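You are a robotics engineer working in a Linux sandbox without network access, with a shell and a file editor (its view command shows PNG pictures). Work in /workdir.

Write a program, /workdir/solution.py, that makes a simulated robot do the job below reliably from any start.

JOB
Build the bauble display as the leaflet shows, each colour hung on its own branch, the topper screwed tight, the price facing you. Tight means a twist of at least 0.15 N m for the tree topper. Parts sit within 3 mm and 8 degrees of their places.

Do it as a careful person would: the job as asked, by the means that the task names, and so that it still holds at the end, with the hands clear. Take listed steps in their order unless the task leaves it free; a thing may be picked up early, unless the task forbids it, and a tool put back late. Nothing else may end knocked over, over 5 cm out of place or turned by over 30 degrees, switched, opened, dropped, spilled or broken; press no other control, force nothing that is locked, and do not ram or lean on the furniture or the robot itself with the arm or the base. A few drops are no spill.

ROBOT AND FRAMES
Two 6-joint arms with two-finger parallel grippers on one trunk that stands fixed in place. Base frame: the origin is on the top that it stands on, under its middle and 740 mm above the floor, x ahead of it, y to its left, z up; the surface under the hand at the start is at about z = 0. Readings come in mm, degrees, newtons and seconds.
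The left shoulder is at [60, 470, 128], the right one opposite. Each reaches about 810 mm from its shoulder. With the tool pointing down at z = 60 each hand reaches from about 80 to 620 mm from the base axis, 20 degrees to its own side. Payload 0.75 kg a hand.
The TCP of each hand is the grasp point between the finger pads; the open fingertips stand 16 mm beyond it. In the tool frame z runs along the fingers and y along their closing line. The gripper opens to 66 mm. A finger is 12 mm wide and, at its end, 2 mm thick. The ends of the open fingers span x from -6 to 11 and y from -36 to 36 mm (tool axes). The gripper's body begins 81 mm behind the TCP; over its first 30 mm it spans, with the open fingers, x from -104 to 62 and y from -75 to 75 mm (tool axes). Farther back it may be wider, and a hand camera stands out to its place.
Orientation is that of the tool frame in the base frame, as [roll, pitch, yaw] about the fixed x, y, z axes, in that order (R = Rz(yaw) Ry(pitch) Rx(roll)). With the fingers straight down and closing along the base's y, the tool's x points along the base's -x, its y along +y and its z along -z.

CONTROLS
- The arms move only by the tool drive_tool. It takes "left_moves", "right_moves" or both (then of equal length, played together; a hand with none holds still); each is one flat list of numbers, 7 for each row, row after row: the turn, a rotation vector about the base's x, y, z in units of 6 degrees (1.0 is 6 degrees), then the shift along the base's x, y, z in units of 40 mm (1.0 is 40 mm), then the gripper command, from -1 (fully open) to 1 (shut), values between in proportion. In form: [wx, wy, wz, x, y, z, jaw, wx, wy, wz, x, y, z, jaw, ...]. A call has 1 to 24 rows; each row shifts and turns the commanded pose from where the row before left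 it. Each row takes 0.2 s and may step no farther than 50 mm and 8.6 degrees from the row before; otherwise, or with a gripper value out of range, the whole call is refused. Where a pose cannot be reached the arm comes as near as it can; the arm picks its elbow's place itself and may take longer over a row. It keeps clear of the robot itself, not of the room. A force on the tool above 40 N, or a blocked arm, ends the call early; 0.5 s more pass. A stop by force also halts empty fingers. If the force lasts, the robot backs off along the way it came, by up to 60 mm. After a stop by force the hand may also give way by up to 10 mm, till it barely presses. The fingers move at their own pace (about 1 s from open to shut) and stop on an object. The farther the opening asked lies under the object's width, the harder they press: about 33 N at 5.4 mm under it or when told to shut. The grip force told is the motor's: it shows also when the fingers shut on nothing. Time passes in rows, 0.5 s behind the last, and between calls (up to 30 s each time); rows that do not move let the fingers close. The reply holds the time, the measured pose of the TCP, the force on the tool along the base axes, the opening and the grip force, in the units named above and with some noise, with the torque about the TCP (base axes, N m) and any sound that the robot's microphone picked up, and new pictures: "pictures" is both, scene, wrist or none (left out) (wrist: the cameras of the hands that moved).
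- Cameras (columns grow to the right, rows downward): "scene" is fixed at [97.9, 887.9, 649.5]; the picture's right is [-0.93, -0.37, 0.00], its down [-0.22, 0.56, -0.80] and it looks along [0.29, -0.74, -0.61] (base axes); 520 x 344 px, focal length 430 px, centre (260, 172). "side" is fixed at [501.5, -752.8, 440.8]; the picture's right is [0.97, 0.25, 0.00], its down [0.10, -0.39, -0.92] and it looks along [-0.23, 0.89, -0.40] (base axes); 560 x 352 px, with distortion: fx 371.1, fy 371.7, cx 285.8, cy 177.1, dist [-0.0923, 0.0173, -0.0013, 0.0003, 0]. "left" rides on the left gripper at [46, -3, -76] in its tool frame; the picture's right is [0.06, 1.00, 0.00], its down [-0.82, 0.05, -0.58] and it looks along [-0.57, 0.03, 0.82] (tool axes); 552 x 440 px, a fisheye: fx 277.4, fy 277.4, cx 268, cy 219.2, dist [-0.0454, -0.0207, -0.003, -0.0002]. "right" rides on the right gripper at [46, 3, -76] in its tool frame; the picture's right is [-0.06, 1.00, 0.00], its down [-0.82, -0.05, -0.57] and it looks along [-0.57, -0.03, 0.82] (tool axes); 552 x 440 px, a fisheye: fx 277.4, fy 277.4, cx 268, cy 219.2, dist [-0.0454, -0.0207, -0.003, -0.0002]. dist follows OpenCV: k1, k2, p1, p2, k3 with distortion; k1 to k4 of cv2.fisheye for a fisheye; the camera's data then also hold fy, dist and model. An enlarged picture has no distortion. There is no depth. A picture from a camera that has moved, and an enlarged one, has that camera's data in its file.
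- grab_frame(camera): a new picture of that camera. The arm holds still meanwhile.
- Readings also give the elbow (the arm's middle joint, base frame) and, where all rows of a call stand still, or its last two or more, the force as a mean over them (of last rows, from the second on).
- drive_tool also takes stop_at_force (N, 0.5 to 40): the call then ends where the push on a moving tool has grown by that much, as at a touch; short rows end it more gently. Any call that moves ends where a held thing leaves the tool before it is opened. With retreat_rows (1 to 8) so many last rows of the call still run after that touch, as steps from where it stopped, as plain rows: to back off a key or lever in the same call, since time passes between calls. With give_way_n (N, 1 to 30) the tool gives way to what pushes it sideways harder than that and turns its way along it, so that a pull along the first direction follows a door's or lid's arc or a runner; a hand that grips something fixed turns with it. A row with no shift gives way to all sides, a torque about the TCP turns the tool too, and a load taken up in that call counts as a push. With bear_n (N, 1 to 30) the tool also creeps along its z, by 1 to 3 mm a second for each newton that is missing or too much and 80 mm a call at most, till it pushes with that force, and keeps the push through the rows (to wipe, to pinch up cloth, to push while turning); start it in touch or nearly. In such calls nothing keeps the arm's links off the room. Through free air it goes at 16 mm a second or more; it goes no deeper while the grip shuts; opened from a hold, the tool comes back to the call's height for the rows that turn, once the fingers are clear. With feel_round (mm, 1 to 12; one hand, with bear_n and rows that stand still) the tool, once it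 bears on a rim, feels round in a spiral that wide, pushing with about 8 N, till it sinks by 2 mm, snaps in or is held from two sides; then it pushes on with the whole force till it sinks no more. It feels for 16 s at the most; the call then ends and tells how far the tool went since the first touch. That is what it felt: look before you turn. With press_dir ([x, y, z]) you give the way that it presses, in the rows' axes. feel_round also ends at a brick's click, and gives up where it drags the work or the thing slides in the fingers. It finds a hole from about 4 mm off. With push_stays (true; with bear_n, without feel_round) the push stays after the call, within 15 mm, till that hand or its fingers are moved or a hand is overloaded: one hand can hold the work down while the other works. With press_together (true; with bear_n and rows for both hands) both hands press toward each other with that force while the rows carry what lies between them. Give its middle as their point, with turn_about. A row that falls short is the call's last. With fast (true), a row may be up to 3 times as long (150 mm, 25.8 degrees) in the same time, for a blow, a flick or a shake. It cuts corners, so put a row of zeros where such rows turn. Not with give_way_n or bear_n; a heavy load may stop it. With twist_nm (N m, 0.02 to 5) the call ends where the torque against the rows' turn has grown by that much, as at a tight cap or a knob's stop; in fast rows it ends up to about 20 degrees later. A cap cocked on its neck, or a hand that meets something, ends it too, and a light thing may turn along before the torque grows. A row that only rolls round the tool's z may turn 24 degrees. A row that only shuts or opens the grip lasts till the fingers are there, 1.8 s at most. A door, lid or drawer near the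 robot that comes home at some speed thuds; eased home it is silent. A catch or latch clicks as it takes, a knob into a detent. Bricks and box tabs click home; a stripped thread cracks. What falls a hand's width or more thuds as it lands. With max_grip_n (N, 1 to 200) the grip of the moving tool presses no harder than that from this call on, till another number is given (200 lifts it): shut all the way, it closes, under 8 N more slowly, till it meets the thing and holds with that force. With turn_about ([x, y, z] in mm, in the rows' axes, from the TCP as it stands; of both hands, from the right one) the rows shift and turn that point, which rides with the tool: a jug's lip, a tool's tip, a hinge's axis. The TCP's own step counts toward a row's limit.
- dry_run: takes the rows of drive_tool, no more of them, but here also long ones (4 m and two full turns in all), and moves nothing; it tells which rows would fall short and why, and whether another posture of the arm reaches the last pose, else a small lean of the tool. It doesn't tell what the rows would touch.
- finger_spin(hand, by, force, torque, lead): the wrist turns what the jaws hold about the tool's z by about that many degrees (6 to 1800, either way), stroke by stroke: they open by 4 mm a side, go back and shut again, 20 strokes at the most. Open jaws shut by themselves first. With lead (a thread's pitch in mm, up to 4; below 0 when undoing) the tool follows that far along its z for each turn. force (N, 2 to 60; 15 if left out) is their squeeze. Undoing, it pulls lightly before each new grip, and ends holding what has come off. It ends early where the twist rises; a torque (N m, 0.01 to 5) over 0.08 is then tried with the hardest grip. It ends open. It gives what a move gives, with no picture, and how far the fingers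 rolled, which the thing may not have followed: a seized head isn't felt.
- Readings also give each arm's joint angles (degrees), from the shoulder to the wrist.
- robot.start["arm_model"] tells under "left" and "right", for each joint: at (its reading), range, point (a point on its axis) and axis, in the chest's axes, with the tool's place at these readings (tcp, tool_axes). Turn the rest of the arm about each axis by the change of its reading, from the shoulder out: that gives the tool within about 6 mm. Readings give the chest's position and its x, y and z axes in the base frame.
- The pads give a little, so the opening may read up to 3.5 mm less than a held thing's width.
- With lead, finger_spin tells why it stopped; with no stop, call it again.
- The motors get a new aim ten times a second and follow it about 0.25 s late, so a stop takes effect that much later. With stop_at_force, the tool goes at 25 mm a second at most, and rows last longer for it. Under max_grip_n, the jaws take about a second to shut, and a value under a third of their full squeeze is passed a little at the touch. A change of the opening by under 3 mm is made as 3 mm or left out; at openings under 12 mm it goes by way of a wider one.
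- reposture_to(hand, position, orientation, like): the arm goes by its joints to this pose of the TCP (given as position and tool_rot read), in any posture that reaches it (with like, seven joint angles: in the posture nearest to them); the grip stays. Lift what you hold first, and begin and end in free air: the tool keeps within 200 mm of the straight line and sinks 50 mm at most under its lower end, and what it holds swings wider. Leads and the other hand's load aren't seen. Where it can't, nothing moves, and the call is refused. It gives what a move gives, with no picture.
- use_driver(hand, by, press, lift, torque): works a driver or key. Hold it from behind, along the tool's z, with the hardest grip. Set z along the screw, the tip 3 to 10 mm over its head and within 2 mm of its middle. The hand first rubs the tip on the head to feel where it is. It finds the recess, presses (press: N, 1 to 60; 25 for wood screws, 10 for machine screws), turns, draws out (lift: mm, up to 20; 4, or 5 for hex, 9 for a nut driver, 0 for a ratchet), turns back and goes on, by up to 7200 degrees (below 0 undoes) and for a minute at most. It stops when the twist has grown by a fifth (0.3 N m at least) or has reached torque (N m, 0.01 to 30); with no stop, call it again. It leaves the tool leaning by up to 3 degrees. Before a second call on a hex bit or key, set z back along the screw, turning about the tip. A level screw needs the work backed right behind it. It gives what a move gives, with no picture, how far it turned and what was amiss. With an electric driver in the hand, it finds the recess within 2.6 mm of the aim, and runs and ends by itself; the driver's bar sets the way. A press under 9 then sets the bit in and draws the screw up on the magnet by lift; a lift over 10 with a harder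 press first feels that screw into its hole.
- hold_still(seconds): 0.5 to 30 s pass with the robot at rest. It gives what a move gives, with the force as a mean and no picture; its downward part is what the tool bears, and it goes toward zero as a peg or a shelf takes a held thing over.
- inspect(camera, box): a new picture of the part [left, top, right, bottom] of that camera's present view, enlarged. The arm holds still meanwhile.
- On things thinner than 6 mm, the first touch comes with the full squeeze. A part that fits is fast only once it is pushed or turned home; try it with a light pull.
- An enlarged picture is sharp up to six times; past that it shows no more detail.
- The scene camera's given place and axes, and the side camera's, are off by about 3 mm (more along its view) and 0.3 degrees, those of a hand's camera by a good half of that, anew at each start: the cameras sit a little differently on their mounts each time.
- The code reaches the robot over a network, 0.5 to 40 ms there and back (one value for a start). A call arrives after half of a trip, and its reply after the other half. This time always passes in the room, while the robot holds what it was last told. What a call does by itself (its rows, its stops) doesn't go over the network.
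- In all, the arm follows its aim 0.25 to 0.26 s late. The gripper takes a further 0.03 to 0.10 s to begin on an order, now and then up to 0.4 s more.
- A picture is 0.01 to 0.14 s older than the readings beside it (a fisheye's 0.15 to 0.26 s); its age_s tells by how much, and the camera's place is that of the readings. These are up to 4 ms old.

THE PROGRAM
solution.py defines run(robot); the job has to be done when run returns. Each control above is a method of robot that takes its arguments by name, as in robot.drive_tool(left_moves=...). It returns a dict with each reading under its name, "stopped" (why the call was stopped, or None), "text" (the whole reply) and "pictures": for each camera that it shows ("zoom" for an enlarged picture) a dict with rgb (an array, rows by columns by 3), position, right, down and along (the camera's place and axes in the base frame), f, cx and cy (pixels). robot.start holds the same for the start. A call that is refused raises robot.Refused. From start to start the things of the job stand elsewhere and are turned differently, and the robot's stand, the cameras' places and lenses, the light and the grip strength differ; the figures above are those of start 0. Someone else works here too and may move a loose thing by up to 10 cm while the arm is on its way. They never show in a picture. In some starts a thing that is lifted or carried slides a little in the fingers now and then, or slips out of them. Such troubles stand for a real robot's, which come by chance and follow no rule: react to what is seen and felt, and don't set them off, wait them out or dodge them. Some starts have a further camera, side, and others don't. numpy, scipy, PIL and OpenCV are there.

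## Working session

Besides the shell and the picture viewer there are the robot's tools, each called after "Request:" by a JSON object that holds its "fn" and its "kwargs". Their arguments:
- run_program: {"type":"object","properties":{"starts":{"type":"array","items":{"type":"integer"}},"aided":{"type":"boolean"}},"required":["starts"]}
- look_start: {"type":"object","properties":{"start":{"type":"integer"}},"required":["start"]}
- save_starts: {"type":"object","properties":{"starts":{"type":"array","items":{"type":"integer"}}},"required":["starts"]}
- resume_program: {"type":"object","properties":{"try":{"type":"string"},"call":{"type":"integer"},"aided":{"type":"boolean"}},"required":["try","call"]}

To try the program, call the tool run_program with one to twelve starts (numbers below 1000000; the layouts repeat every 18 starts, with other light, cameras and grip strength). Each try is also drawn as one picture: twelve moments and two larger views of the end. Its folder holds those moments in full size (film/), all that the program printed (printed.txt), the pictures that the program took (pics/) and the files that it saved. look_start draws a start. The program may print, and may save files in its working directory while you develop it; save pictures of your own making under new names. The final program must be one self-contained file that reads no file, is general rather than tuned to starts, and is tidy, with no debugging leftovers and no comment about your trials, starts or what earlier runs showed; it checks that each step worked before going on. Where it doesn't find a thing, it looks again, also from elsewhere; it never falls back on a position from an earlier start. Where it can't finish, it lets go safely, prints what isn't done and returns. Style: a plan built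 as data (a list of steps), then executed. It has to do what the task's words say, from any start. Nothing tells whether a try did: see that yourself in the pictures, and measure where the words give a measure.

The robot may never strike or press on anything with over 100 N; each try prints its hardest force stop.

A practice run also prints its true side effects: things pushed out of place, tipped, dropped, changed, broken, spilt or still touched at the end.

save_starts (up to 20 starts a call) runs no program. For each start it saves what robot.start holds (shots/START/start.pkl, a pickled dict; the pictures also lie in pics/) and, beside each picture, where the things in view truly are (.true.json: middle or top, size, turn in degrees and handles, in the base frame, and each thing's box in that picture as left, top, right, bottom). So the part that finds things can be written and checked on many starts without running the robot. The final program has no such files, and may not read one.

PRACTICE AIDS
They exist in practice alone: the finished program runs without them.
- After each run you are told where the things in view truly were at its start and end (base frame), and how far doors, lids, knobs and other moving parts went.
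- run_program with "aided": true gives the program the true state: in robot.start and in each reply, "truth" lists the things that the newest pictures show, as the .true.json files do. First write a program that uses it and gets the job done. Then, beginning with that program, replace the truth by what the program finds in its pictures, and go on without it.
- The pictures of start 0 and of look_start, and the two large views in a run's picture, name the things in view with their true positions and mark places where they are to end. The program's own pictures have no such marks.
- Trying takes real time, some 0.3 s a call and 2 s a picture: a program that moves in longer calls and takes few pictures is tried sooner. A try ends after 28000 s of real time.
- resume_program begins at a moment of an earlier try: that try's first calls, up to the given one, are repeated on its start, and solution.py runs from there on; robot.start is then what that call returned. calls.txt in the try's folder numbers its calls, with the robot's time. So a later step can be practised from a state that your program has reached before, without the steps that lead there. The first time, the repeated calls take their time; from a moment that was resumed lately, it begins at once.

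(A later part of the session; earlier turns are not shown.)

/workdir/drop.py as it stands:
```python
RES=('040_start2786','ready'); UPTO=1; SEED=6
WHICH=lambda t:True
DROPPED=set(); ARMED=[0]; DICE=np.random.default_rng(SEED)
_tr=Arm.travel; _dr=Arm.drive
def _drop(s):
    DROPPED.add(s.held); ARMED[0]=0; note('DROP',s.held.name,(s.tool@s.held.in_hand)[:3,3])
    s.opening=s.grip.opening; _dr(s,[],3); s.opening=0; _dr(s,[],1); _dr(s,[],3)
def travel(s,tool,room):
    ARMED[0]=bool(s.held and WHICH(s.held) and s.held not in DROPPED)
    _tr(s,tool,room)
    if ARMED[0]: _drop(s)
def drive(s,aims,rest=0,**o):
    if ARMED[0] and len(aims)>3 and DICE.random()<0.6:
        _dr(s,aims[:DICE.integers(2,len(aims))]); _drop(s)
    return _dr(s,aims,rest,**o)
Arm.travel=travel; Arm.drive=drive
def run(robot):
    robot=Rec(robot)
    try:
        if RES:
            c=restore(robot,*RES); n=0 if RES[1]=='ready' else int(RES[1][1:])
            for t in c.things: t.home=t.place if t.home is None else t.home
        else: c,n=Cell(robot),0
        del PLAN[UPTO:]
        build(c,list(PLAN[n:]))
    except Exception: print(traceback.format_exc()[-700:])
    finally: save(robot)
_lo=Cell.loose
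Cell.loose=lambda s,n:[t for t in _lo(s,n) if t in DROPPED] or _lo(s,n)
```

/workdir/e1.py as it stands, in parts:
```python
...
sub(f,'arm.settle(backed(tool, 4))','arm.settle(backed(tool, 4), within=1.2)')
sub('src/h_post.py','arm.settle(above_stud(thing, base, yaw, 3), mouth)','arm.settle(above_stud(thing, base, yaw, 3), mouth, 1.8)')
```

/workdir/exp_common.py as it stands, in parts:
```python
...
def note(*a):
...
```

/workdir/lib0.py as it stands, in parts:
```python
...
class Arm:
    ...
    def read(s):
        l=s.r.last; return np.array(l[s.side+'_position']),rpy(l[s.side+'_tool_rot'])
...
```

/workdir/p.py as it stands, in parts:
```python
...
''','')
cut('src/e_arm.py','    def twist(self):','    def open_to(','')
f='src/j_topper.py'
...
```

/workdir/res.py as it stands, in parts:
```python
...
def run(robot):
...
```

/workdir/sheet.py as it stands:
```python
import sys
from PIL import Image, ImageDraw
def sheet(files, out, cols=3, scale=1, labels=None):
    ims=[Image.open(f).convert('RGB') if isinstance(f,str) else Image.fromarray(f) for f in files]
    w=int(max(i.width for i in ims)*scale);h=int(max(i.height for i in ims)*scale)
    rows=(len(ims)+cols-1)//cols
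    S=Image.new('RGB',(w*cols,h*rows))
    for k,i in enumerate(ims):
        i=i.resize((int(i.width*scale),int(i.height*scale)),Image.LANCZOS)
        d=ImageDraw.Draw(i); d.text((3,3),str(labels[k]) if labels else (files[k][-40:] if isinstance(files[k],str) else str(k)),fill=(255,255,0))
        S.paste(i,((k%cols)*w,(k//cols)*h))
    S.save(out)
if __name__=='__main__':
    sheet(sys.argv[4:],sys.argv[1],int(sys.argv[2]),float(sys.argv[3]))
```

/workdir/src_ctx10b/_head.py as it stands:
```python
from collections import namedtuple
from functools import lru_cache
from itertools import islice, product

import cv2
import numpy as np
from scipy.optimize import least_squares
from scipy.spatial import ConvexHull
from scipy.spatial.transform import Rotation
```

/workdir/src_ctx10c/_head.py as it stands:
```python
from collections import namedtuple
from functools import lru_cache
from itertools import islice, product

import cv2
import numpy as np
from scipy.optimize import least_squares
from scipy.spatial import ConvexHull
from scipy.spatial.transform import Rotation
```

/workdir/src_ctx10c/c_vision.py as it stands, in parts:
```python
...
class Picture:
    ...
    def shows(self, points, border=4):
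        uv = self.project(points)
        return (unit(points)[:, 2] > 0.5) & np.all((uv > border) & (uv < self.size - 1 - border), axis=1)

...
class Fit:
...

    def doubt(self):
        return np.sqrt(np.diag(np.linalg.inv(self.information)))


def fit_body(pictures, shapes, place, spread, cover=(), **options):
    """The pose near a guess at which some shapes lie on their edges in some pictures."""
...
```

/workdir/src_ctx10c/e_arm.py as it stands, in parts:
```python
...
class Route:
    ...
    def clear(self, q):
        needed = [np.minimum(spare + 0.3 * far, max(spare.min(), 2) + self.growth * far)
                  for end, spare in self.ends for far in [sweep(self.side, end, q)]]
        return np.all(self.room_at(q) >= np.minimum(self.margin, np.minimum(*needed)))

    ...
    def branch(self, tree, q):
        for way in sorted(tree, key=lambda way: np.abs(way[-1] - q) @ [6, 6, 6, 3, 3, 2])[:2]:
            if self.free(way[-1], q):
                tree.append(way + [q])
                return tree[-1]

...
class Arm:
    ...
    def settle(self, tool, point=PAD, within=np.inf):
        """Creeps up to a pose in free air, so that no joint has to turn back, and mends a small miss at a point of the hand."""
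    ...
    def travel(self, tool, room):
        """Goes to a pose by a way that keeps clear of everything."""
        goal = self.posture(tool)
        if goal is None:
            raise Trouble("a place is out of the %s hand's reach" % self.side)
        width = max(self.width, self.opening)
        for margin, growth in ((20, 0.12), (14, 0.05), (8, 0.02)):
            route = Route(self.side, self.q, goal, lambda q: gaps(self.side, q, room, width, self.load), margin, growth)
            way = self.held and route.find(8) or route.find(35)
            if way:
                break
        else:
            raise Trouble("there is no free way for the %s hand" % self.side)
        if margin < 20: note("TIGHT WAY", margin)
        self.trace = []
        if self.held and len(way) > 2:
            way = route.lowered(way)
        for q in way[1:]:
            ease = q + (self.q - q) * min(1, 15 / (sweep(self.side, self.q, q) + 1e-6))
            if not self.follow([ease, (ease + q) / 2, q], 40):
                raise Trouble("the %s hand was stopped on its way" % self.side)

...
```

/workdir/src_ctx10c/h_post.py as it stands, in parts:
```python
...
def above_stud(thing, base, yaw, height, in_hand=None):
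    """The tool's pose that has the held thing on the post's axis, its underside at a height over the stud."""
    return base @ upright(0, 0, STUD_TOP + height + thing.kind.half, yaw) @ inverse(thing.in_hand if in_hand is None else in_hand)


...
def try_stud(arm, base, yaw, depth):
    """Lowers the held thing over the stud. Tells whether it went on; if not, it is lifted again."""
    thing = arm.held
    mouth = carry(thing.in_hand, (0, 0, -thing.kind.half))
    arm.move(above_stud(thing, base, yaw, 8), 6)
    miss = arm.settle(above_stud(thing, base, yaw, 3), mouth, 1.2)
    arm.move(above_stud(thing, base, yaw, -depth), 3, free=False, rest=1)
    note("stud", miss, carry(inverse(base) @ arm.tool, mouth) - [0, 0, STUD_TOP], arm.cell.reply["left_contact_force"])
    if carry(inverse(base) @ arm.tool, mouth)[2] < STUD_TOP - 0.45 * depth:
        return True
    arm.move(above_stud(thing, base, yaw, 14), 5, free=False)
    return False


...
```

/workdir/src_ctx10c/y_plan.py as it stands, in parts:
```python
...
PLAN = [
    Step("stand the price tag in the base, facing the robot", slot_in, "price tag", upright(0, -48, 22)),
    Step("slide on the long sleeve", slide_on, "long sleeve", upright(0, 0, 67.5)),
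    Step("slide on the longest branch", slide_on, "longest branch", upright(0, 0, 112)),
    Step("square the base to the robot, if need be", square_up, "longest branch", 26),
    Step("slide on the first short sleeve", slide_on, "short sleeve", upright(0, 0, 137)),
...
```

```bash
cd /workdir && cat src/i_tag.py src/j_topper.py src/k_bauble.py src/y_plan.py src/z_run.py exp_common.py full.py mk.sh
```

```text
# ---------------------------------------------------------------- the price tag

def beside_slot(base, seat, end):
    """The tag's poses from which the hand that holds it by one end sees the slot, on either side."""
    return [base @ shifted(seat, [14 * end, aside, TAB + 14]) for aside in (-15, 10)]


def sight_slot(cell, seat, end):
    """The base's pose as the left hand finds it by the slot."""
    tools = [lambda thing, place=place: place @ inverse(thing.in_hand) for place in beside_slot(cell.base, seat, end)]
    pictures = sight(cell, tools, carry(cell.base, rectangle(45, 20, BASE_TOP, centre=SLOT[:2])))
    base, fit = best_fit(pictures, SLAB.shapes, cell.base, [4, 4, 2, 0.4, 0.4, 1], [(POST.shapes, cell.base)], 50, 0.8)
    note("post", pictures, fit, base @ seat, cell.base @ seat)
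    if np.mean(fit.support) < 0.45:
        raise Trouble("the slot is not where it was")
    return base


def feel_into_slot(arm, seat, end, inward, across):
    """Works the held tag's tab into the slot, corner first: that corner finds the slot's side, then its end.

    Tells whether the tab went home.
    """
    corner = np.array([15.0 * end, -2, 0])

    def tool(along, across, height, dip, tip):
        return seat @ pose(corner + [-along * end, across, TAB + height], rot_x(tip) @ rot_y(dip * end)) @ pose(-corner) @ inverse(arm.held.in_hand)

    def press(*numbers):
        arm.move(tool(*numbers), 1.5, free=False)
        now = inverse(seat) @ arm.tool @ arm.held.in_hand
        note("  tab", np.array(numbers, float), (carry(now, corner) - corner - (0, 0, TAB)) * (-end, 1, 1), turn_vector(now[:3, :3]))
        return (carry(now, corner) - corner - (0, 0, TAB)) * (-end, 1, 1)

    arm.move(tool(inward, across, 12, 7, 7), 8)
    arm.settle(tool(inward, across, 3, 7, 7), within=2)
    _, y, z = press(inward, across, -4, 7, 7)
    _, y, z = press(inward, -2.5, z - 4, 7, 7)
    _, y, z = press(inward, y, z - 6, 7, 3)
    x, y, z = press(-2.5, y, z - 3, 7, 1)
    x, y, z = press(x - 1, y, z - 6, 6, 0)
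    for dip in (2, -2, 2):
        x, y, z = press(x - dip / 4, y, max(z - 6, -TAB - 3), dip, 0)
        x, y, z = press(x, y, max(z - 7, -TAB - 4), 0, 0)
        if not 2 - TAB < z < -0.5:
            break
    return z < 3 - TAB


def slot_in(cell, name, seat):
    """Stands the price tag in its slot."""
    arm = cell.left

    def onward(thing, grip):
        end = np.sign(grip.tool[0, 3])
        tools = [cell.base @ seat @ pose((0, 0, z), rot_x(tip) @ rot_y(tip * end)) @ grip.tool for z, tip in ((3, 0), (3, 7), (20, 7))]
        tools += [place @ grip.tool for place in beside_slot(cell.base, seat, end)]
        gap = arm.spare(tools + [backed(tools[0], 45)], cell.room(arm, [thing]), grip.opening)
        return min(gap, 12) / (1 + strain(arm, tools[0]) / 8)

    thing = fetch(cell, name, onward)
    end, thing.goal = np.sign(arm.grip.tool[0, 3]), seat
    for inward, across in ((4, 1.2), (4, 2.5), (6, 0)):
        base = sight_slot(cell, seat, end)
        if feel_into_slot(arm, base @ seat, end, inward, across):
            break
        arm.move(shifted(arm.tool, [0, 0, 18]), 4, free=False)
    else:
        raise Trouble("the price tag does not go into its slot")
    let_go(arm, base @ seat)
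    miss = cell.miss_of(thing, seat)
    note("tag", miss)
    if miss is None or abs(miss[2]) > 2.5 or np.linalg.norm(miss[3:]) > 5:
        raise Trouble("the price tag does not stand well in its slot")
    cell.seat(thing)


# ---------------------------------------------------------------- the topper

STROKE, NOTCH, TIGHT = 90, 15, 0.32


def topper_gap(cell, thing):
    """Finds the tree anew by its top branch, and tells how high the topper stands over that."""
    arm, branch = cell.left, cell.fitted("shortest branch")
    picture = cell.close_up(arm, thing, thing.place, [branch.body.cloud_at(branch.place)[:, :3]])
    hub = cell.match(picture, branch, branch.place, [5, 5, 2, 0.5, 0.5, 8], 15, range(-20, 21, 4))
    if hub is None:
        raise Trouble("the tree is not where it was")
    cell.move_base(hub @ inverse(branch.seat))
    found = cell.match(picture, thing, hub @ pose((0, 0, branch.kind.half + 2.5)), [0.7, 0.7, 4, 1, 1, 0.1], 6, least=0.38)
    if found is None:
        raise Trouble("the topper is not on the stud")
    gap = carry(inverse(hub), found[:3, 3])[2] - branch.kind.half
    thing.place = cell.base @ pose((0, 0, POST_TOP + gap))
    return gap


def set_on_stud(cell, name, seat):
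    """Stands the topper on the start of the stud's thread."""
    thing, _, base = onto_stud(cell, name, seat, 9)
    let_go(cell.left, base @ seat, 25)
    gap = topper_gap(cell, thing)
    note("gap", gap)
    if gap > 8:
        raise Trouble("the topper is not down on the stud")
    cell.seat(thing)


def notches(cell, thing, start, press):
    """Turns the left hand clockwise, a notch at a time, and tells the turn and the twist that is read after each."""
    for yaw in start - np.arange(NOTCH, STROKE + 1, NOTCH):
        swing(cell.left, shifted(thing.place, [0, 0, -press]), yaw + NOTCH, yaw, 8, free=not press, rest=1)
        yield yaw, cell.reply["left_ft_torque"][2]


def stroke(cell, thing, start, friction):
    """Grips the topper and turns it, bearing down to steady the base. Tells the turn at the end and the twist there."""
    arm, twists = cell.left, []
    arm.close()
    for (yaw, reading), idle in zip(notches(cell, thing, start, 4.0), friction):
        twists.append(reading - idle)
        if twists[-1] > TIGHT or sum(twist > TIGHT / 2 for twist in twists) > 2:
            break
    note("stroke", np.array(twists) * 10, difference(arm.tool, thing.place @ upright(0, 0, 0, yaw) @ arm.grip.tool), arm.width)
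    return yaw, twists[-1]


def tighten(cell, name, seat):
    """Screws the topper down, stroke by stroke, till it is tight. A stroke with open fingers tells the joints' own friction."""
    arm, thing = cell.left, cell.fitted(name)
    arm.grip = thing.kind.grips[0]
    arm.opening, thing.place = arm.grip.opening, cell.base @ pose(thing.seat[:3, 3])
    start = choose_yaw(cell, thing, seat, inverse(arm.grip.tool), (0, -STROKE / 2, -STROKE))
    if start is None:
        raise Trouble("the left hand cannot reach round the topper")
    arm.travel(backed(thing.place @ upright(0, 0, 0, start) @ arm.grip.tool, 30), cell.room(arm))
    topper_gap(cell, thing)
    arm.settle(thing.place @ upright(0, 0, 0, start) @ arm.grip.tool)
    friction = [reading for _, reading in notches(cell, thing, start, 0.0)]
    yaw, enough = start - STROKE, TIGHT
    for _ in range(45):
        swing(arm, thing.place, yaw, start, 20)
        yaw, twist = stroke(cell, thing, start, friction)
        if twist > TIGHT and thing.place[2, 3] > POST_TOP + 2.5:
            swing(arm, thing.place, yaw, start, 10, free=False)
            yaw = start
        arm.drive([arm.trail.aim(arm.read)])
        arm.open_to(arm.grip.opening)
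        before, gap = cell.base, topper_gap(cell, thing)
        turned = difference(cell.base, before)[5]
        note("gap", gap, difference(cell.base, before))
        start, yaw = start - turned, yaw - turned
        if twist > enough and gap < 1.8:
            break
        if turned < -5:
            enough = max(0.2, enough - 0.06)
    else:
        raise Trouble("the topper does not get tight")
    arm.move(backed(arm.tool, 60), 10)
    arm.trace, thing.seat = [], seat
    cell.follow_base()


# ---------------------------------------------------------------- the baubles

# Places of the rod in the plane of the hook (toward its opening, up): clear of it, in its mouth, and bearing it.
CLEAR, MOUTH, BORNE = (16, 36), (2, 41), (0, 54.2)
RELEASE, RETREAT, BY_THE_TIPS = 9.0, 18.0, 7.0


def inside(in_hand):
    """The highest place for the rod in a held hook at which it is clear of the fingertips."""
    return -0.8, min(49, (PAD[2] + ROD + 1 - carry(in_hand, (-0.8, 0, 0))[2]) / in_hand[2, 2])


def by_rod(branch, x, facing, rod):
    """The pose of a bauble at x along a branch, its hook turned to some facing, that has the rod at some place in the hook's plane."""
    return branch.place @ upright(x, 0, 0, facing) @ pose((-rod[0] / abs(np.sin(np.radians(facing))), 0, -rod[1]))


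def rod_in_hook(branch, x, place):
    """Where the rod crosses the plane of a bauble's hook: how far from x along the branch, and where in that plane."""
    rod = inverse(place) @ branch.place
    along = -rod[1, 3] / rod[1, 0]
    return along - x, carry(rod, (along, 0, 0))[[0, 2]]


def hanging_way(branch, x, facing, in_hand):
    """The tool's poses that bring a bauble behind the rod from the branch's free end, and those that lead out again."""
    line = np.linspace(np.sign(x) * (branch.kind.end + 20), x, 5)
    return ([by_rod(branch, at, facing, CLEAR) @ inverse(in_hand) for at in line],
            [backed(by_rod(branch, at, facing, inside(in_hand)) @ inverse(in_hand), RETREAT) for at in line[::-1]])


def choose_facing(cell, thing, branch, x, in_hand):
    """The best facing of the hook, after its rating, which is over 1 where the hand has room."""
    arm, rated = cell.left, []
    room, bare = cell.room(arm, [thing]), cell.room(arm, [thing, branch])
    for side, askew in product((90, -90), (0, 4, -4)):
        inward, outward = hanging_way(branch, x, side + askew, in_hand)
        gap = min(arm.spare(inward, room, 2, (thing.body, in_hand)), arm.spare([backed(outward[0], -RETREAT)] + outward, bare, RELEASE))
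        rated.append((1 + min(gap + 1, 5) * 2 / (1 + abs(askew) / 4 + strain(arm, inward[0]) / 8) if gap > -20 else -1, side + askew))
    return max(rated)


def sight_branch(cell, thing, branch, x, doubt):
    """Renews the poses of a branch and of the held bauble, and tells where the rod crosses the hook."""
    arm = cell.left
    picture = cell.close_up(arm, thing, arm.tool @ thing.in_hand, [carry(branch.place, [(x - 25, 0, 0), (x + 25, 0, 0)])])
    check_grip(cell, arm, picture)
    found = cell.match(picture, branch, branch.place, [doubt / 2, doubt / 2, 1.5, 0.3, 1, doubt / 4], doubt)
    if found is None:
        raise Trouble("the %s is not where it was" % branch.name)
    branch.place = found
    note("rod", *rod_in_hook(branch, x, arm.tool @ thing.in_hand))
    return rod_in_hook(branch, x, arm.tool @ thing.in_hand)


def sight_hung(cell, thing, branch, x, facing, doubt):
    """How far a bauble hangs from x along its branch, and how far it is turned from square to it; None where it isn't seen there."""
    picture = cell.close_up(cell.left, thing, by_rod(branch, x, facing, BORNE), [carry(branch.place, [(x - 25, 0, 0), (x + 25, 0, 0)])])
    found = cell.match(picture, branch, branch.place, [doubt / 2, doubt / 2, 1.5, 0.3, 1, doubt / 4], doubt)
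    if found is None:
        return None
    branch.place = found
    thing.place = by_rod(branch, x, facing, BORNE)
    found = cell.match(picture, thing, thing.place, play(thing.place, branch.place @ pose((x, 0, ROD)), [4, 0.6, 0.6, 6, 3, 8]), 7)
    if found is not None:
        note("hung", rod_in_hook(branch, x, found)[0], turn_vector(thing.place[:3, :3].T @ found[:3, :3]), facing)
        return rod_in_hook(branch, x, found)[0], wrap(heading((inverse(branch.place) @ found)[:, 0]) - 90, 180)


def centre_hook(cell, thing, branch, x, facing):
    """Sees that a bauble hangs square and midway between its beads; if not, shuts the very tips of the fingers on the top of its hook."""
    arm, facing = cell.left, 90 * np.sign(facing)
    for allowed in (2, 2, 2.4, 2.8):
        seen = sight_hung(cell, thing, branch, x, facing, 3) or sight_hung(cell, thing, branch, x, facing, 8)
        if seen is None:
            raise Trouble("the %s does not hang on the %s" % (thing.name, branch.name))
        astray, askew = seen
        if abs(astray) < allowed and abs(askew) < 3 * allowed:
            return
        note("CENTRE", astray, askew)
        tool = by_rod(branch, x, facing, BORNE) @ arm.grip.tool
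        arm.open_to(np.clip(2 * abs(astray) + 6, RELEASE, 16))
        arm.settle(backed(tool, BY_THE_TIPS), within=1.2)
        arm.close(8)
        arm.open_to(RELEASE)
        arm.move(backed(tool, RETREAT + BY_THE_TIPS), 10)
    raise Trouble("the %s does not hang midway between its beads" % thing.name)


def hang(cell, name, where):
    """Hangs a bauble on a branch, midway between the beads at x."""
    arm, branch, x = cell.left, cell.fitted(where[0]), where[1]
    thing = fetch(cell, name, lambda thing, grip: lean(thing.place) < 20 and choose_facing(cell, thing, branch, x, inverse(grip.tool))[0])
    rating, facing = choose_facing(cell, thing, branch, x, thing.in_hand)
    note("dry", thing.name[:2], round(rating), facing)
    if rating < 0:
        raise BadGrip(arm)
    thing.goal = inverse(cell.base) @ by_rod(branch, x, facing, BORNE)
    arm.travel(hanging_way(branch, x, facing, thing.in_hand)[0][0], cell.room(arm))
    sight_branch(cell, thing, branch, x, 8)
    for tool in hanging_way(branch, x, facing, thing.in_hand)[0][1::3]:
        arm.move(tool)
    sight_branch(cell, thing, branch, x, 3)
    arm.settle(by_rod(branch, x, facing, MOUTH) @ inverse(thing.in_hand))
    for allowed in np.linspace(0.7, 1.7, 6):
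        miss = arm.settle(by_rod(branch, x, facing, inside(thing.in_hand)) @ inverse(thing.in_hand))
        note("hook", miss @ branch.place[:3, :3])
        astray, rod = sight_branch(cell, thing, branch, x, 2)
        if abs(astray) < allowed and np.abs(rod - inside(thing.in_hand)).max() < 1.3 + allowed:
            break
    else:
        raise Trouble("the %s's hook does not get over the rod" % name)
    way_out = hanging_way(branch, x, facing, thing.in_hand)[1][-1]
    let_go(arm, by_rod(branch, x, facing, BORNE), RETREAT, RELEASE)
    arm.trace = [way_out]
    centre_hook(cell, thing, branch, x, facing)
    arm.move(way_out)
    arm.trace = []
    cell.seat(thing)


def review(cell, name, where):
    """Goes and sees that a bauble still hangs in its place, and sets it right if not."""
    arm, branch, x = cell.left, cell.fitted(where[0]), where[1]
    hook = carry(branch.place, (x, 0, 0))
    thing = next((thing for thing in cell.things if thing.name == name and thing.seat is not None
                  and np.linalg.norm(carry(thing.place, ARC) - hook) < 25), None)
    if thing is None:
        return hang(cell, name, where)
    facing = 90 * np.sign(heading((inverse(branch.place) @ thing.place)[:, 0]))
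    for turned in (15, -15, 35, -35):
        if cell.go_and_see(arm, hook - (0, 0, 20), (170, 200, 240), [heading(-thing.place[:, 0]) + turned], (20, 10, 30), 20, 0.2):
            seen = sight_hung(cell, thing, branch, x, facing, 8)
            if seen:
                break
    else:
        thing.seat, thing.goal = None, thing.seat
        raise Trouble("the %s is not seen on the %s" % (name, branch.name))
    note("REVIEW", name, x, *seen)
    if abs(seen[0]) > 2.3 or abs(seen[1]) > 7:
        arm.grip, arm.opening = thing.kind.grips[0], RELEASE
        arm.travel(backed(by_rod(branch, x, facing, BORNE) @ arm.grip.tool, RETREAT + BY_THE_TIPS), cell.room(arm))
        centre_hook(cell, thing, branch, x, facing)


# ---------------------------------------------------------------- the plan

Step = namedtuple("Step", "words action part where")

PLAN = [
    Step("stand the price tag in the base, facing the robot", slot_in, "price tag", upright(0, -48, 22)),
    Step("slide on the long sleeve", slide_on, "long sleeve", upright(0, 0, 67.5)),
    Step("slide on the longest branch", slide_on, "longest branch", upright(0, 0, 112)),
    Step("square the base to the robot, if need be", square_up, "longest branch", 26),
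    Step("slide on the first short sleeve", slide_on, "short sleeve", upright(0, 0, 137)),
    Step("slide on the long branch, crosswise", slide_on, "long branch", upright(0, 0, 162, 90)),
    Step("slide on the second short sleeve", slide_on, "short sleeve", upright(0, 0, 187)),
    Step("slide on the short branch", slide_on, "short branch", upright(0, 0, 212)),
    Step("slide on the third short sleeve", slide_on, "short sleeve", upright(0, 0, 237)),
    Step("slide on the shortest branch, crosswise", slide_on, "shortest branch", upright(0, 0, 262, 90)),
    Step("set the topper on the stud", set_on_stud, "topper", upright(0, 0, POST_TOP + 4.5)),
    Step("screw the topper tight", tighten, "topper", upright(0, 0, POST_TOP)),
] + [
    Step(words % (colour, branch, x), action, colour + " bauble", (branch, side * x))
    for words, action in [("hang a %s bauble on the %s, %d mm from the post", hang),
                          ("see that a %s bauble still hangs on the %s, %d mm from the post", review)]
    for colour, branch, x in [("red", "longest branch", 65), ("red", "longest branch", 122), ("gold", "long branch", 98),
                              ("blue", "short branch", 74), ("pink", "shortest branch", 50)]
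    for side in (1, -1)
]


def withdraw(cell):
    """Gets the hands out of close quarters. Tells where each thing that has left a hand did so."""
    spots = {}
    for arm in (cell.left, cell.right):
        if arm.held and arm.width < arm.pinch / 2:
            spots[arm.held] = arm.tool[:3, 3]
            arm.release(None)
        elif arm.grip and not arm.held:
            arm.open_to(max(arm.opening, arm.grip.opening))
        arm.retrace()
    return spots


def recover(cell, troubles):
    """Brings the hands, and what is known of the things, back in order. Tells whether a part has got to its seat after all."""
    spots, seated = withdraw(cell), False
    if cell.right.held:
        put_down(cell, cell.right)
    cell.park(cell.right)
    cell.follow_base()
    if cell.left.held and (isinstance(troubles[-1], BadGrip) or len(troubles) > 1 or cell.left.grip not in cell.left.held.kind.grips):
        put_down(cell, cell.left)
    for thing in cell.things:
        if thing.in_hand is None and (thing.lost or thing.goal is not None):
            miss = None if thing.goal is None else cell.miss_of(thing, thing.goal)
            note("MISS", miss)
            if miss is not None and np.linalg.norm(miss[:2]) < 6 and abs(miss[2]) < 3 and np.linalg.norm(miss[3:5]) < 7:
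                cell.seat(thing)
                seated = True
            else:
                cell.find_again(thing, cell.left, spots.get(thing, cell.base[:3, 3]))
    return seated


def carry_out(cell, step):
    """Does a step; where it goes wrong, puts things in order and tries again."""
    troubles = []
    while len(troubles) < 6 and sum(isinstance(error, Lost) for error in troubles) < 2:
        try:
            if not (troubles and recover(cell, troubles)):
                step.action(cell, step.part, step.where)
            return
        except (Trouble, cell.robot.Refused) as error:
            troubles.append(error)
            print("%s: %s" % (step.words, error))
            note("TROUBLE", str(error))
    raise Trouble("it has gone wrong too often")


def stand_clear(cell):
    """Puts down what is still held, and parks the hands."""
    for chore in [withdraw] + [lambda cell, arm=arm: arm.held and put_down(cell, arm) for arm in (cell.right, cell.left)] + \
                 [lambda cell, arm=arm: cell.park(arm) for arm in (cell.right, cell.left)]:
        try:
            chore(cell)
        except (Trouble, cell.robot.Refused) as error:
            print("While standing clear:", error)


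def build(cell, steps):
    try:
        if cell.base is None:
            cell.prepare()
            mark(cell, "ready")
        while steps:
            carry_out(cell, steps[0])
            steps.pop(0)
            mark(cell, "s%d" % (len(PLAN) - len(steps)))
    except (Trouble, cell.robot.Refused) as error:
        print("Stopped:", error)
    stand_clear(cell)
    for step in steps:
        print("Not done:", step.words)


def run(robot):
    build(Cell(robot), list(PLAN))

import pickle,sys,time,traceback
LOG=[]
class Rec:
    def __init__(s,robot): s.r=robot; s.start=robot.start; s.Refused=robot.Refused; LOG.append(('start',{},robot.start))
    def __getattr__(s,n):
        def f(**k):
            r=getattr(s.r,n)(**k); LOG.append((n,k,{a:b for a,b in r.items() if a not in('pictures','truth')}))
            return r
        return f
np.set_printoptions(precision=1,suppress=True,linewidth=200)
MATCHES=[]; PICS=[]; FITS=[]; STATES={}; LAST=[None]; BASECALL=[0]
_pi=Picture.__init__
def _rec(self,data,tint,camera=None,cover=()):
    _pi(self,data,tint,camera,cover); self.index=len(PICS); PICS.append((dict(data,rgb=cv2.imencode('.jpg',data['rgb'],[1,94,cv2.IMWRITE_JPEG_SAMPLING_FACTOR,cv2.IMWRITE_JPEG_SAMPLING_FACTOR_444])[1]),tint,self.camera,[(p,m) for s,p,m in cover],LAST[0]))
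Picture.__init__=_rec
_call=Cell.call
def _c(self,control,**k):
    r=_call(self,control,**k); LAST[0]=(control,k.get('camera'),self.reply['left_grip_width'],self.reply['right_grip_width'],len(LOG)-1); return r
Cell.call=_c
NOTES=open('notes.txt','w')
def ncall(): return BASECALL[0]+len(LOG)-1
def note(*a):
    out=[]
    if a[0]=='match': MATCHES.append((a[2].index,a[1],a[4],a[5],a[6],a[7]))
    if a[0]=='match': a=(a[0],a[1],[a[2]],a[3],difference(a[4],a[5]))
    if a[0]=='post': a=(a[0],a[1],a[2],difference(a[3],a[4]))
    for x in a:
        if isinstance(x,list) and x and isinstance(x[0],Picture): out.append('pic'+','.join(str(p.index) for p in x))
        elif isinstance(x,Fit):
            out.append('sup '+','.join('%.2f/%d'%sc for sc in zip(x.support,x.counts))); i=0
            for o,pl in zip(getattr(x,'outlines',[]),x.places(x.x)):
                if len(o.uv): FITS.append((o.picture.index,o.pixels(pl),x.found[i:i+len(o.uv)])); i+=len(o.uv)
        elif isinstance(x,float): out.append('%.1f'%x)
        elif isinstance(x,(list,np.ndarray)): out.append('['+' '.join('%.1f'%v for v in np.ravel(x))+']')
        else: out.append(str(x))
    print(ncall(),*out,file=NOTES,flush=True)
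def state(c):
    return dict(leaflet=c.leaflet,base=c.base,things=[(t.place,t.in_hand,t.seat) for t in c.things],more=[(t.home,t.goal) for t in c.things],n=ncall(),n0=BASECALL[0],
        arms={a.side:dict(offsets=a.offsets,opening=a.opening,pinch=a.pinch,grip=a.grip and dict(tool=a.grip.tool,span=a.grip.span,opening=a.grip.opening),aim=a.aim,trail=(a.trail.push.copy(),a.trail.state.copy(),a.trail.doubt.copy()),tint=a.tint,mount=a.mount,told_mount=a.told_mount,held=a.held and c.things.index(a.held)) for a in (c.left,c.right)})
def mark(c,name): STATES[name]=state(c); note('== mark',name)
def restore(robot,run,name):
    import glob
    S,first=pickle.load(open(glob.glob('/workdir/runs/%s/states.pkl'%run)[0],'rb')); S=S[name]
    now=robot.start; robot.start=first; c=Cell(robot); c.reply=now; BASECALL[0]=S['n']
    c.base=S['base']; c.leaflet=S.get('leaflet',pose())
    for t,x in zip(c.things,S.get('more',[])): t.home,t.goal=x
    for t,x in zip(c.things,S['things']): t.place,t.in_hand,t.seat=x
    for a in (c.left,c.right):
        d=dict(S['arms'][a.side]); tr=d.pop('trail'); a.trail.push,a.trail.state,a.trail.doubt=tr if tr[1].shape==(18,) else (tr[0],np.r_[tr[1].T.ravel(),np.zeros(6)],a.trail.doubt); g=d.pop('grip',None); a.grip=g and type('G',(),g)(); a.__dict__.update(d); a.held=None if a.held is None else c.things[a.held]; a.read=read_joints(a.side,now)
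    return c
def save(robot,extra=None):
    pickle.dump(LOG,open('log.pkl','wb')); pickle.dump((PICS,dict(extra or {},fits=FITS,matches=MATCHES)),open('pics.pkl','wb')); pickle.dump((STATES,robot.start),open('states.pkl','wb'))
def named(c,name): return [t for t in c.things if t.name==name and t.seat is None]
_ND=[0]
_print=print
def print(*a,**k):
    if a and str(a[0])=='Not done:':
        _ND[0]+=1
        if _ND[0]>1: return
    _print(*a,**k)
def run(robot):
    robot=Rec(robot)
    try: build(Cell(robot),list(PLAN))
    except Exception: print(traceback.format_exc()[-700:])
    finally: save(robot)
#!/bin/bash
# mk.sh [experiment.py]
if [ -n "$1" ]; then cat src/_head.py src/[a-y]_*.py exp_common.py $1 > solution.py; else cat src/_head.py src/[a-z]_*.py > solution.py; fi
python -c "import ast;ast.parse(open('solution.py').read())"
```

```bash
cd /workdir && head -40 runs/047_start2786/notes.txt; ls runs/047_start2786/pics | head -20; ls runs/047_start2786/film
```

```text
73 match price tag pic2 sup 0.97/175 [-0.2 -0.6 0.8 -0.0 -0.0 -0.2]
78 match price tag pic3 sup 0.99/190 [0.1 0.2 -0.3 -0.1 -0.0 -0.0]
83 take price tag [-0.4 0.2 0.7] 2.9
86 match price tag pic4 sup 0.88/152 [-0.1 0.3 0.1 1.3 -0.1 -0.1]
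87 DROP price tag [413.8 367.1 110.2]
89 TROUBLE the price tag has slipped out of the left hand
91 base in sup 0.71/144 [360.9 118.2] -90.2
95 view base pic6 sup 0.93/341 [0.1 0.0 0.0 -0.1 0.0 0.0]
100 match price tag pic7 sup 0.15/384 [1.0 -1.5 2.5 0.2 7.8 0.0]
103 match price tag pic8 sup 0.10/308 [2.6 -1.6 0.7 -3.8 7.1 0.8]
107 match price tag pic9 sup 0.07/308 [3.1 2.0 0.9 7.3 7.4 -1.4]
107 MISS None
112 FOUND price tag [392.9 274.9 4.5] 0.0
116 match price tag pic11 sup 0.20/403 [3.4 -6.1 -1.5 -0.3 0.1 -0.8]
122 FOUND price tag [392.9 271.3 4.4] 0.0
125 match price tag pic13 sup 0.34/409 [-5.8 0.4 -2.2 -0.5 -0.2 -0.8]
130 match price tag pic14 sup 0.35/412 [1.9 -0.2 -2.9 -0.4 -0.7 -0.4]
135 take price tag [0.1 -0.1 0.8] 0.0
140 FOUND price tag [392.9 271.4 4.4] 0.0
144 match price tag pic16 sup 0.20/403 [3.5 -3.0 -1.4 -0.3 0.0 -0.9]
150 FOUND price tag [392.8 270.6 4.4] 0.0
154 match price tag pic18 sup 0.55/408 [-0.1 1.0 0.9 -1.2 -1.2 -0.5]
159 match price tag pic19 sup 0.61/409 [1.2 -0.3 -4.0 -0.5 0.3 -0.1]
164 take price tag [-1.5 0.4 -0.8] 29.0
170 FOUND price tag [394.0 273.2 4.4] 0.0
173 match price tag pic21 sup 0.34/409 [-6.1 2.0 -2.1 -0.6 -0.2 -0.6]
178 match price tag pic22 sup 0.34/412 [1.8 -0.4 -2.8 -0.3 -0.6 -0.4]
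183 take price tag [-0.5 0.9 -0.2] 0.0
188 FOUND price tag [394.0 273.8 4.4] 0.0
192 match price tag pic24 sup 0.20/403 [3.3 -2.3 -1.8 -0.3 0.1 -0.6]
198 FOUND price tag [394.1 273.2 4.4] 0.0
198 TROUBLE the left hand does not get hold of the price tag
200 base in sup 0.72/145 [359.6 112.8] -90.5
203 view base pic27 sup 0.96/342 [-0.2 -0.2 0.0 -0.1 -0.0 -0.0]
206 match price tag pic28 sup 0.55/411 [-1.1 -3.5 1.6 0.2 -1.1 -0.1]
211 match price tag pic29 sup 0.58/409 [1.2 -0.4 -3.5 0.3 0.2 0.0]
216 take price tag [-2.1 1.6 -1.1] 29.0
222 FOUND price tag [394.4 269.7 4.4] 0.0
225 match price tag pic31 sup 0.33/409 [-6.1 1.2 -2.0 -0.5 -0.2 -0.9]
230 match price tag pic32 sup 0.34/412 [2.0 -0.4 -2.9 -0.4 -0.7 -0.4]
088_zoom.json
088_zoom.png
093_zoom.json
093_zoom.png
103_zoom.json
103_zoom.png
109_side.json
109_side.png
113_zoom.json
113_zoom.png
119_zoom.json
119_zoom.png
123_zoom.json
123_zoom.png
128_zoom.json
128_zoom.png
133_zoom.json
133_zoom.png
138_zoom.json
138_zoom.png
00_0s.png
01_38s.png
02_62s.png
03_100s.png
04_151s.png
05_192s.png
06_267s.png
07_336s.png
08_469s.png
09_650s.png
10_720s.png
11_835s.png
```

View /workdir/runs/047_start2786/film.png

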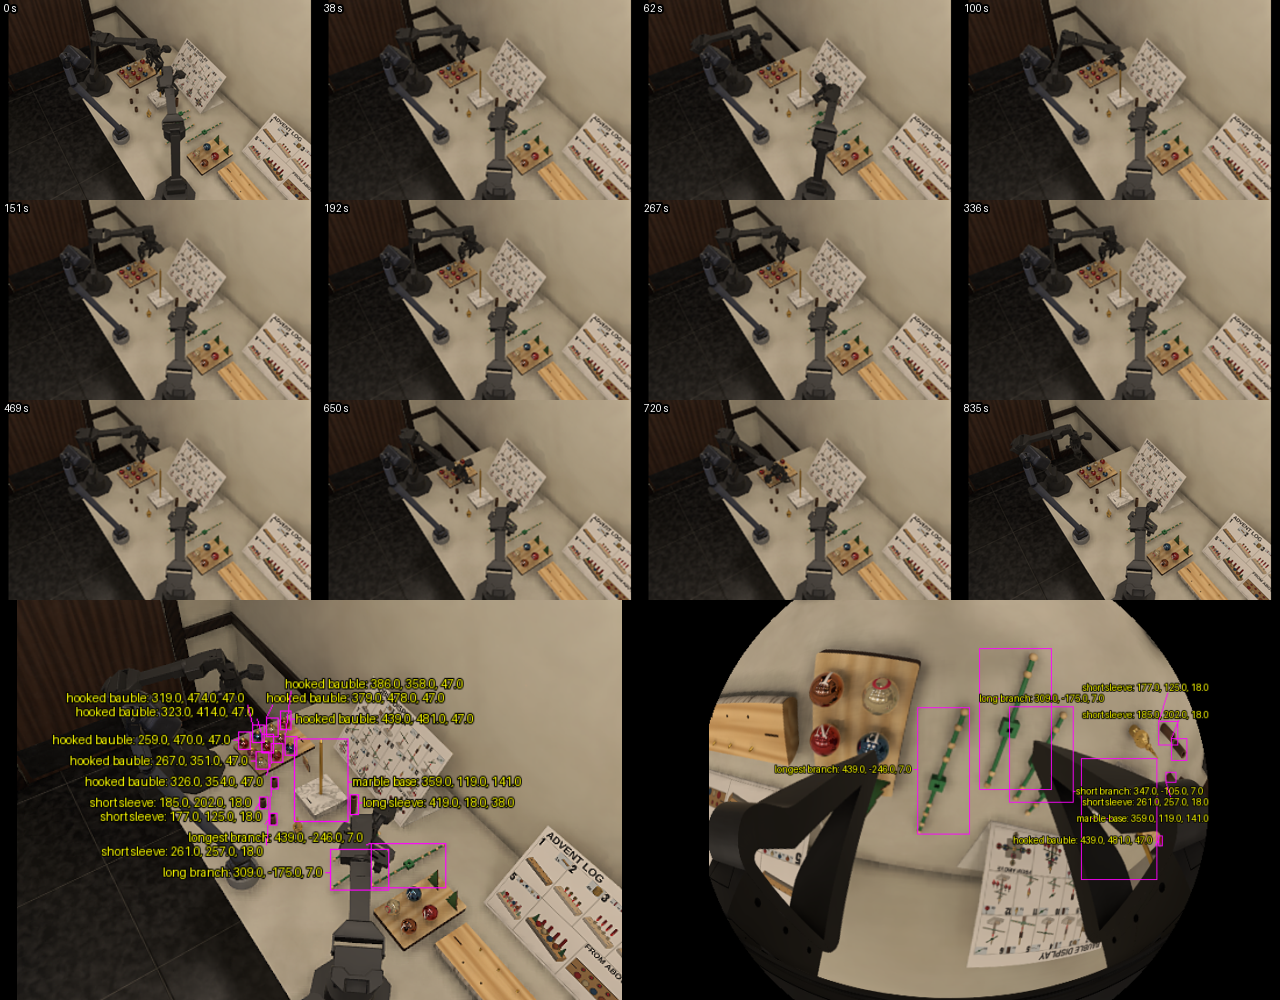

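```bash
cd /workdir && export OMP_NUM_THREADS=1 OPENBLAS_NUM_THREADS=1; cat ov2.py | head -30; python ov2.py 047_start2786:10,11,18,19
```

```text
# ov2.py RUN:idx,idx RUN:idx ...
from dev import *
import cv2
from sheet import sheet
ims=[]; names=[]
for a in sys.argv[1:]:
    run,idx=a.split(':'); P,X=pickle.load(open(f'/workdir/runs/{run}/pics.pkl','rb'))
    for i in map(int,idx.split(',')):
        im=np.clip(raw(P[i][0])['rgb']/P[i][1]*1.25,0,255).astype(np.uint8).copy()
        if not os.environ.get('RAW'):
          for k,uv,found in X['fits']:
            if k==i:
                for (u,v),f in zip(uv,found): cv2.circle(im,(int(u*16),int(v*16)),14,(0,255,255) if f else (255,0,255),-1,cv2.LINE_AA,4)
        ims.append(im); names.append(run.split('start')[1]+':%d'%i)
n=len(ims); sheet(ims,'v/a.png',min(n,3 if n<=6 else 4),float(os.environ.get('S',0.75 if n<=6 else 0.6)),names)
```

View /workdir/v/a.png

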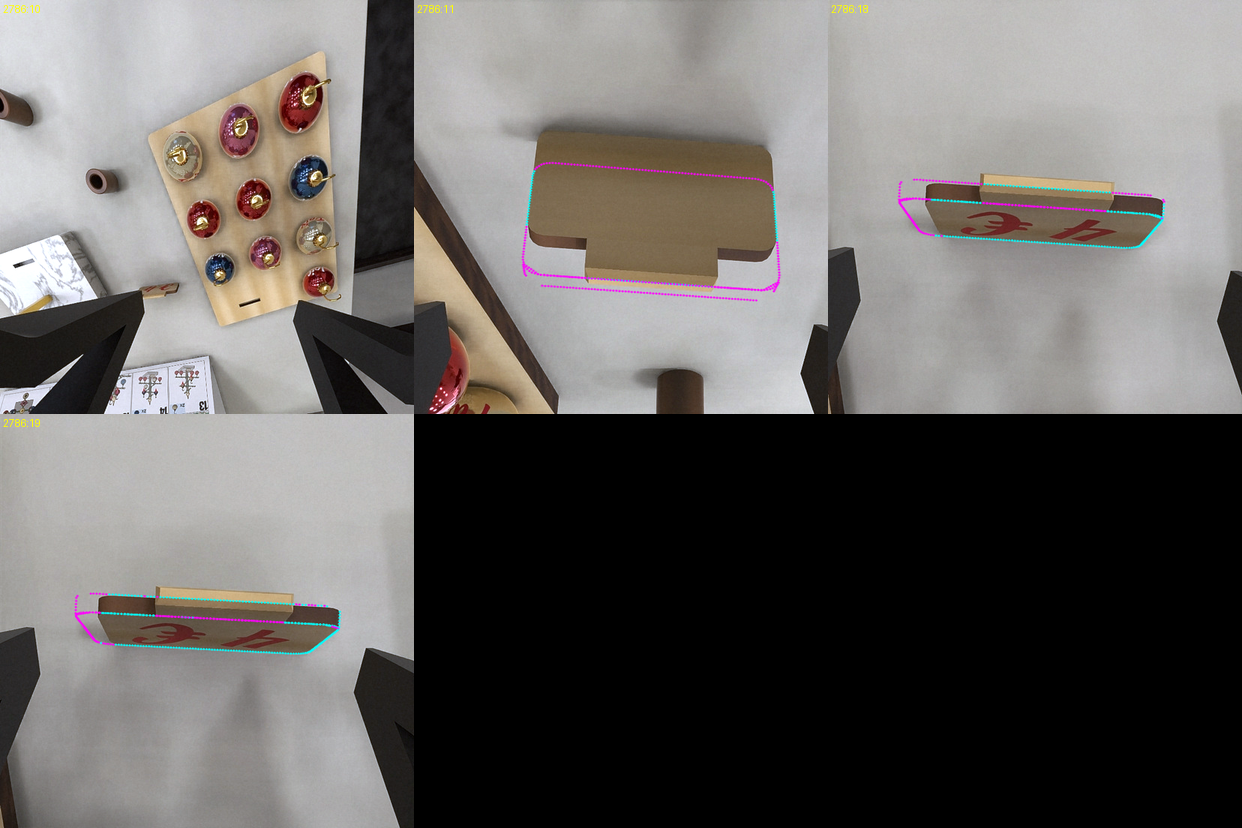

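```bash
cd /workdir && grep -n "mark ready" runs/040_start2786/notes.txt runs/040_start2676/notes.txt runs/040_start2895/notes.txt; sed -i "1s/.*/RES=('040_start2676','ready'); UPTO=1; SEED=3/" drop.py && ./mk.sh drop.py
```

```text
runs/040_start2786/notes.txt:12:69 == mark ready
runs/040_start2676/notes.txt:11:67 == mark ready
runs/040_start2895/notes.txt:11:67 == mark ready
```

Request:
{"fn": "resume_program", "kwargs": {"try": "040_start2676", "call": 67}}

```text
start 2676: the program ran to its end; ended at 323 s after 174 calls; force stops 0; side effects: none; picture: runs/048_start2676/film.png
truly, at the start (base frame, mm): marble base middle [406.0, 134.0, 141.0], turned -90.0 degrees; long sleeve middle [496.0, -17.0, 38.0], turned -103.0 degrees; longest branch middle [479.0, -240.0, 7.0], turned -6.0 degrees; hooked bauble middle [276.0, 478.0, 47.0], turned -97.0 degrees; hooked bauble middle [328.0, 411.0, 47.0], turned -97.0 degrees; hooked bauble middle [321.0, 351.0, 47.0], turned -97.0 degrees; hooked bauble middle [454.0, 455.0, 47.0], turned -97.0 degrees; short sleeve middle [236.0, 263.0, 18.0], turned -82.0 degrees; long branch middle [426.0, -165.0, 7.0], turned 10.0 degrees; hooked bauble middle [261.0, 359.0, 47.0], turned -97.0 degrees; hooked bauble middle [395.0, 463.0, 47.0], turned -97.0 degrees; short sleeve middle [277.0, 218.0, 18.0], turned -85.0 degrees; short branch middle [403.0, -95.0, 7.0], turned 2.0 degrees; hooked bauble middle [335.0, 470.0, 47.0], turned -97.0 degrees; hooked bauble middle [380.0, 344.0, 47.0], turned -97.0 degrees; short sleeve middle [387.0, 268.0, 18.0], turned -101.0 degrees
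truly, at the end (base frame, mm): marble base middle [406.0, 134.0, 141.0], turned -90.0 degrees; long sleeve middle [496.0, -17.0, 38.0], turned -103.0 degrees; longest branch middle [479.0, -240.0, 7.0], turned -6.0 degrees; hooked bauble middle [275.0, 478.0, 47.0], turned -97.0 degrees; hooked bauble middle [328.0, 411.0, 47.0], turned -97.0 degrees; hooked bauble middle [320.0, 351.0, 47.0], turned -97.0 degrees; hooked bauble middle [454.0, 455.0, 47.0], turned -97.0 degrees; short sleeve middle [236.0, 263.0, 18.0], turned -82.0 degrees; long branch middle [426.0, -165.0, 7.0], turned 10.0 degrees; hooked bauble middle [261.0, 359.0, 47.0], turned -97.0 degrees; hooked bauble middle [395.0, 463.0, 47.0], turned -97.0 degrees; short sleeve middle [277.0, 218.0, 18.0], turned -85.0 degrees; short branch middle [403.0, -95.0, 7.0], turned 2.0 degrees; hooked bauble middle [335.0, 470.0, 47.0], turned -97.0 degrees; hooked bauble middle [380.0, 344.0, 47.0], turned -97.0 degrees; short sleeve middle [271.0, 294.0, 11.0], turned -82.0 degrees
stand the price tag in the base, facing the robot: the price tag has slipped out of the left hand
stand the price tag in the base, facing the robot: there is no room to take the price tag
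stand the price tag in the base, facing the robot: there is no room to take the price tag
stand the price tag in the base, facing the robot: there is no room to take the price tag
stand the price tag in the base, facing the robot: there is no room to take the price tag
stand the price tag in the base, facing the robot: there is no room to take the price tag
Stopped: it has gone wrong too often
Not done: stand the price tag in the base, facing the robot
```

```bash
cd /workdir && head -30 runs/048_start2676/notes.txt
```

```text
71 match price tag pic2 sup 0.81/182 [-2.8 0.8 2.2 0.0 -0.1 0.3]
76 match price tag pic3 sup 0.91/195 [0.0 0.1 -0.1 -0.1 -0.0 0.0]
81 take price tag [0.0 -1.0 -1.0] 2.8
84 match price tag pic4 sup 0.82/159 [0.0 1.0 0.7 2.3 -0.5 0.1]
85 DROP price tag [426.7 370.1 90.3]
87 TROUBLE the price tag has slipped out of the left hand
89 base in sup 0.82/139 [411.4 123.9] -90.2
93 view base pic6 sup 0.93/332 [-0.3 0.0 0.3 0.1 -0.1 0.0]
97 match price tag pic7 sup 0.17/380 [1.4 -1.4 2.3 0.6 7.6 0.7]
100 match price tag pic8 sup 0.10/332 [2.9 -0.8 1.4 -2.8 4.4 0.7]
104 match price tag pic9 sup 0.06/291 [3.0 3.0 -0.6 9.1 6.0 -1.3]
104 MISS None
188 FOUND price tag [404.1 269.2 4.3] 0.1
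193 match price tag pic36 sup 0.52/378 [0.2 0.4 -0.3 -1.1 -1.1 -0.5]
198 match price tag pic37 sup 0.53/387 [0.8 -0.2 -2.2 -0.5 -0.3 0.0]
203 take price tag [-0.1 -0.2 1.0] 0.0
209 FOUND price tag [400.1 253.1 1.9] 90.5
215 study pic39,40 [399.0 254.1 1.6] 85.0
216 TROUBLE there is no room to take the price tag
218 base in sup 0.96/140 [411.3 124.2] -90.4
221 view base pic42 sup 0.94/332 [0.2 -0.1 0.5 0.0 -0.1 0.0]
222 TROUBLE there is no room to take the price tag
224 base in sup 0.94/140 [411.4 124.2] -90.5
227 view base pic44 sup 0.95/332 [0.1 0.1 0.3 0.1 -0.0 0.0]
228 TROUBLE there is no room to take the price tag
230 base in sup 0.96/140 [411.3 124.2] -90.5
233 view base pic46 sup 0.95/332 [-0.0 -0.0 0.3 0.1 -0.0 -0.0]
234 TROUBLE there is no room to take the price tag
236 base in sup 0.96/140 [411.4 124.2] -90.5
239 view base pic48 sup 0.94/332 [-0.3 0.1 0.2 0.1 -0.0 0.0]
```

```bash
cd /workdir && cp -r src src_ctx11_tag && cp src_ctx10c/*.py src/ && cat ed.py && cat res.py && python - <<'E'
import re
def sub(f,a,b):
    p='src/'+f; s=open(p).read(); assert s.count(a)==1,(f,a,s.count(a)); open(p,'w').write(s.replace(a,b))
open('src/_head.py','w').write('''"""Builds the bauble display as its leaflet shows.

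PLAN, near the end, lists the leaflet's steps; run() carries them out one by one. Each part is a small
solid model that is found by fitting its edges to the pictures of the hands' cameras. The arms are
calibrated on the marble base first, and every fine move is aimed from a picture that shows both the
held part and its target. Each step checks its own result. Where one goes wrong, the things are looked
for anew and the step is tried again; where that doesn't help, the hands let go and stand clear.

Lengths are in mm and angles in degrees; a pose is a 4 x 4 matrix.
"""
from collections import namedtuple
from functools import lru_cache
from itertools import product

import cv2
import numpy as np
from scipy.optimize import least_squares
from scipy.spatial import ConvexHull
from scipy.spatial.transform import Rotation

''')
sub('c_vision.py','''

    def doubt(self):
        return np.sqrt(np.diag(np.linalg.inv(self.information)))
''','\n')
sub('e_arm.py','        if margin < 20: note("TIGHT WAY", margin)\n','        note("TIGHT WAY", margin) if margin < 20 else None\n')
sub('h_post.py','    miss = arm.settle(above_stud(thing, base, yaw, 3), mouth, 1.2)','    arm.settle(above_stud(thing, base, yaw, 3), mouth, 1.2)')
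sub('h_post.py','note("stud", miss, ','note("stud", ')
sub('k_bauble.py','        miss = arm.settle(by_rod','        arm.settle(by_rod')
sub('k_bauble.py','        note("hook", miss @ branch.place[:3, :3])\n','')
E
grep -n "\.doubt()" *.py src/*.py | head; python -m pyflakes --version
```

```text
def sub(f,a,b,n=1):
    s=open(f).read(); assert s.count(a)==n or (n==0 and s.count(a)),(f,a,s.count(a)); open(f,'w').write(s.replace(a,b))
def cut(f,a,b,new):
    s=open(f).read(); i=s.index(a); j=s.index(b,i) if b else len(s); open(f,'w').write(s[:i]+new+s[j:])
RES=('040_start2133','s12')
def run(robot):
    robot=Rec(robot)
    try:
        c=restore(robot,*RES); n=0 if RES[1]=='ready' else int(RES[1][1:])
        if n==0: c.leaflet = pose((max(0, c.loose("price tag")[0].place[0, 3] + 40 - LEAFLET.low[0]), 0, 0))
        build(c,list(PLAN[n:]))
    except Exception: print(traceback.format_exc()[-700:])
    finally: save(robot)
t1.py:31:        if f.support[0]<0.8: print(i,s,f.x,f.doubt(),round(f.support[0],2),round(time.time()-t,2))
t23.py:21:    f=Fit(layout,[2]*4+[2,2,2,1,1,1]*len(G),reaches=(10,6,4,2.5,2)); print(rb,rr,XS+f.x[:4],f.doubt()[:4],f.found.mean().round(3))
t28.py:5:    g,f=fit_body([P[i]],t.body.shapes,g,[5,5,2,.8,.8,10],reaches=(14,10,6,4,2.5,2)); print(i,g[:3,3],f.support,f.doubt())
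t28.py:11:    n,f=fit_body([P[i]],t.body.shapes,place,B@B.T,reaches=(14,10,6,4,2.5,2)); print(i,difference(n,place),f.support,f.counts,f.doubt())
t8.py:16:f=fit(np.zeros(7)); print(f.x,f.doubt(),f.support)
t9.py:18:x0=np.zeros(3); f=fit(g); print(g,best,f.x,f.doubt(),f.support)
python3.13: No module named pyflakes
```

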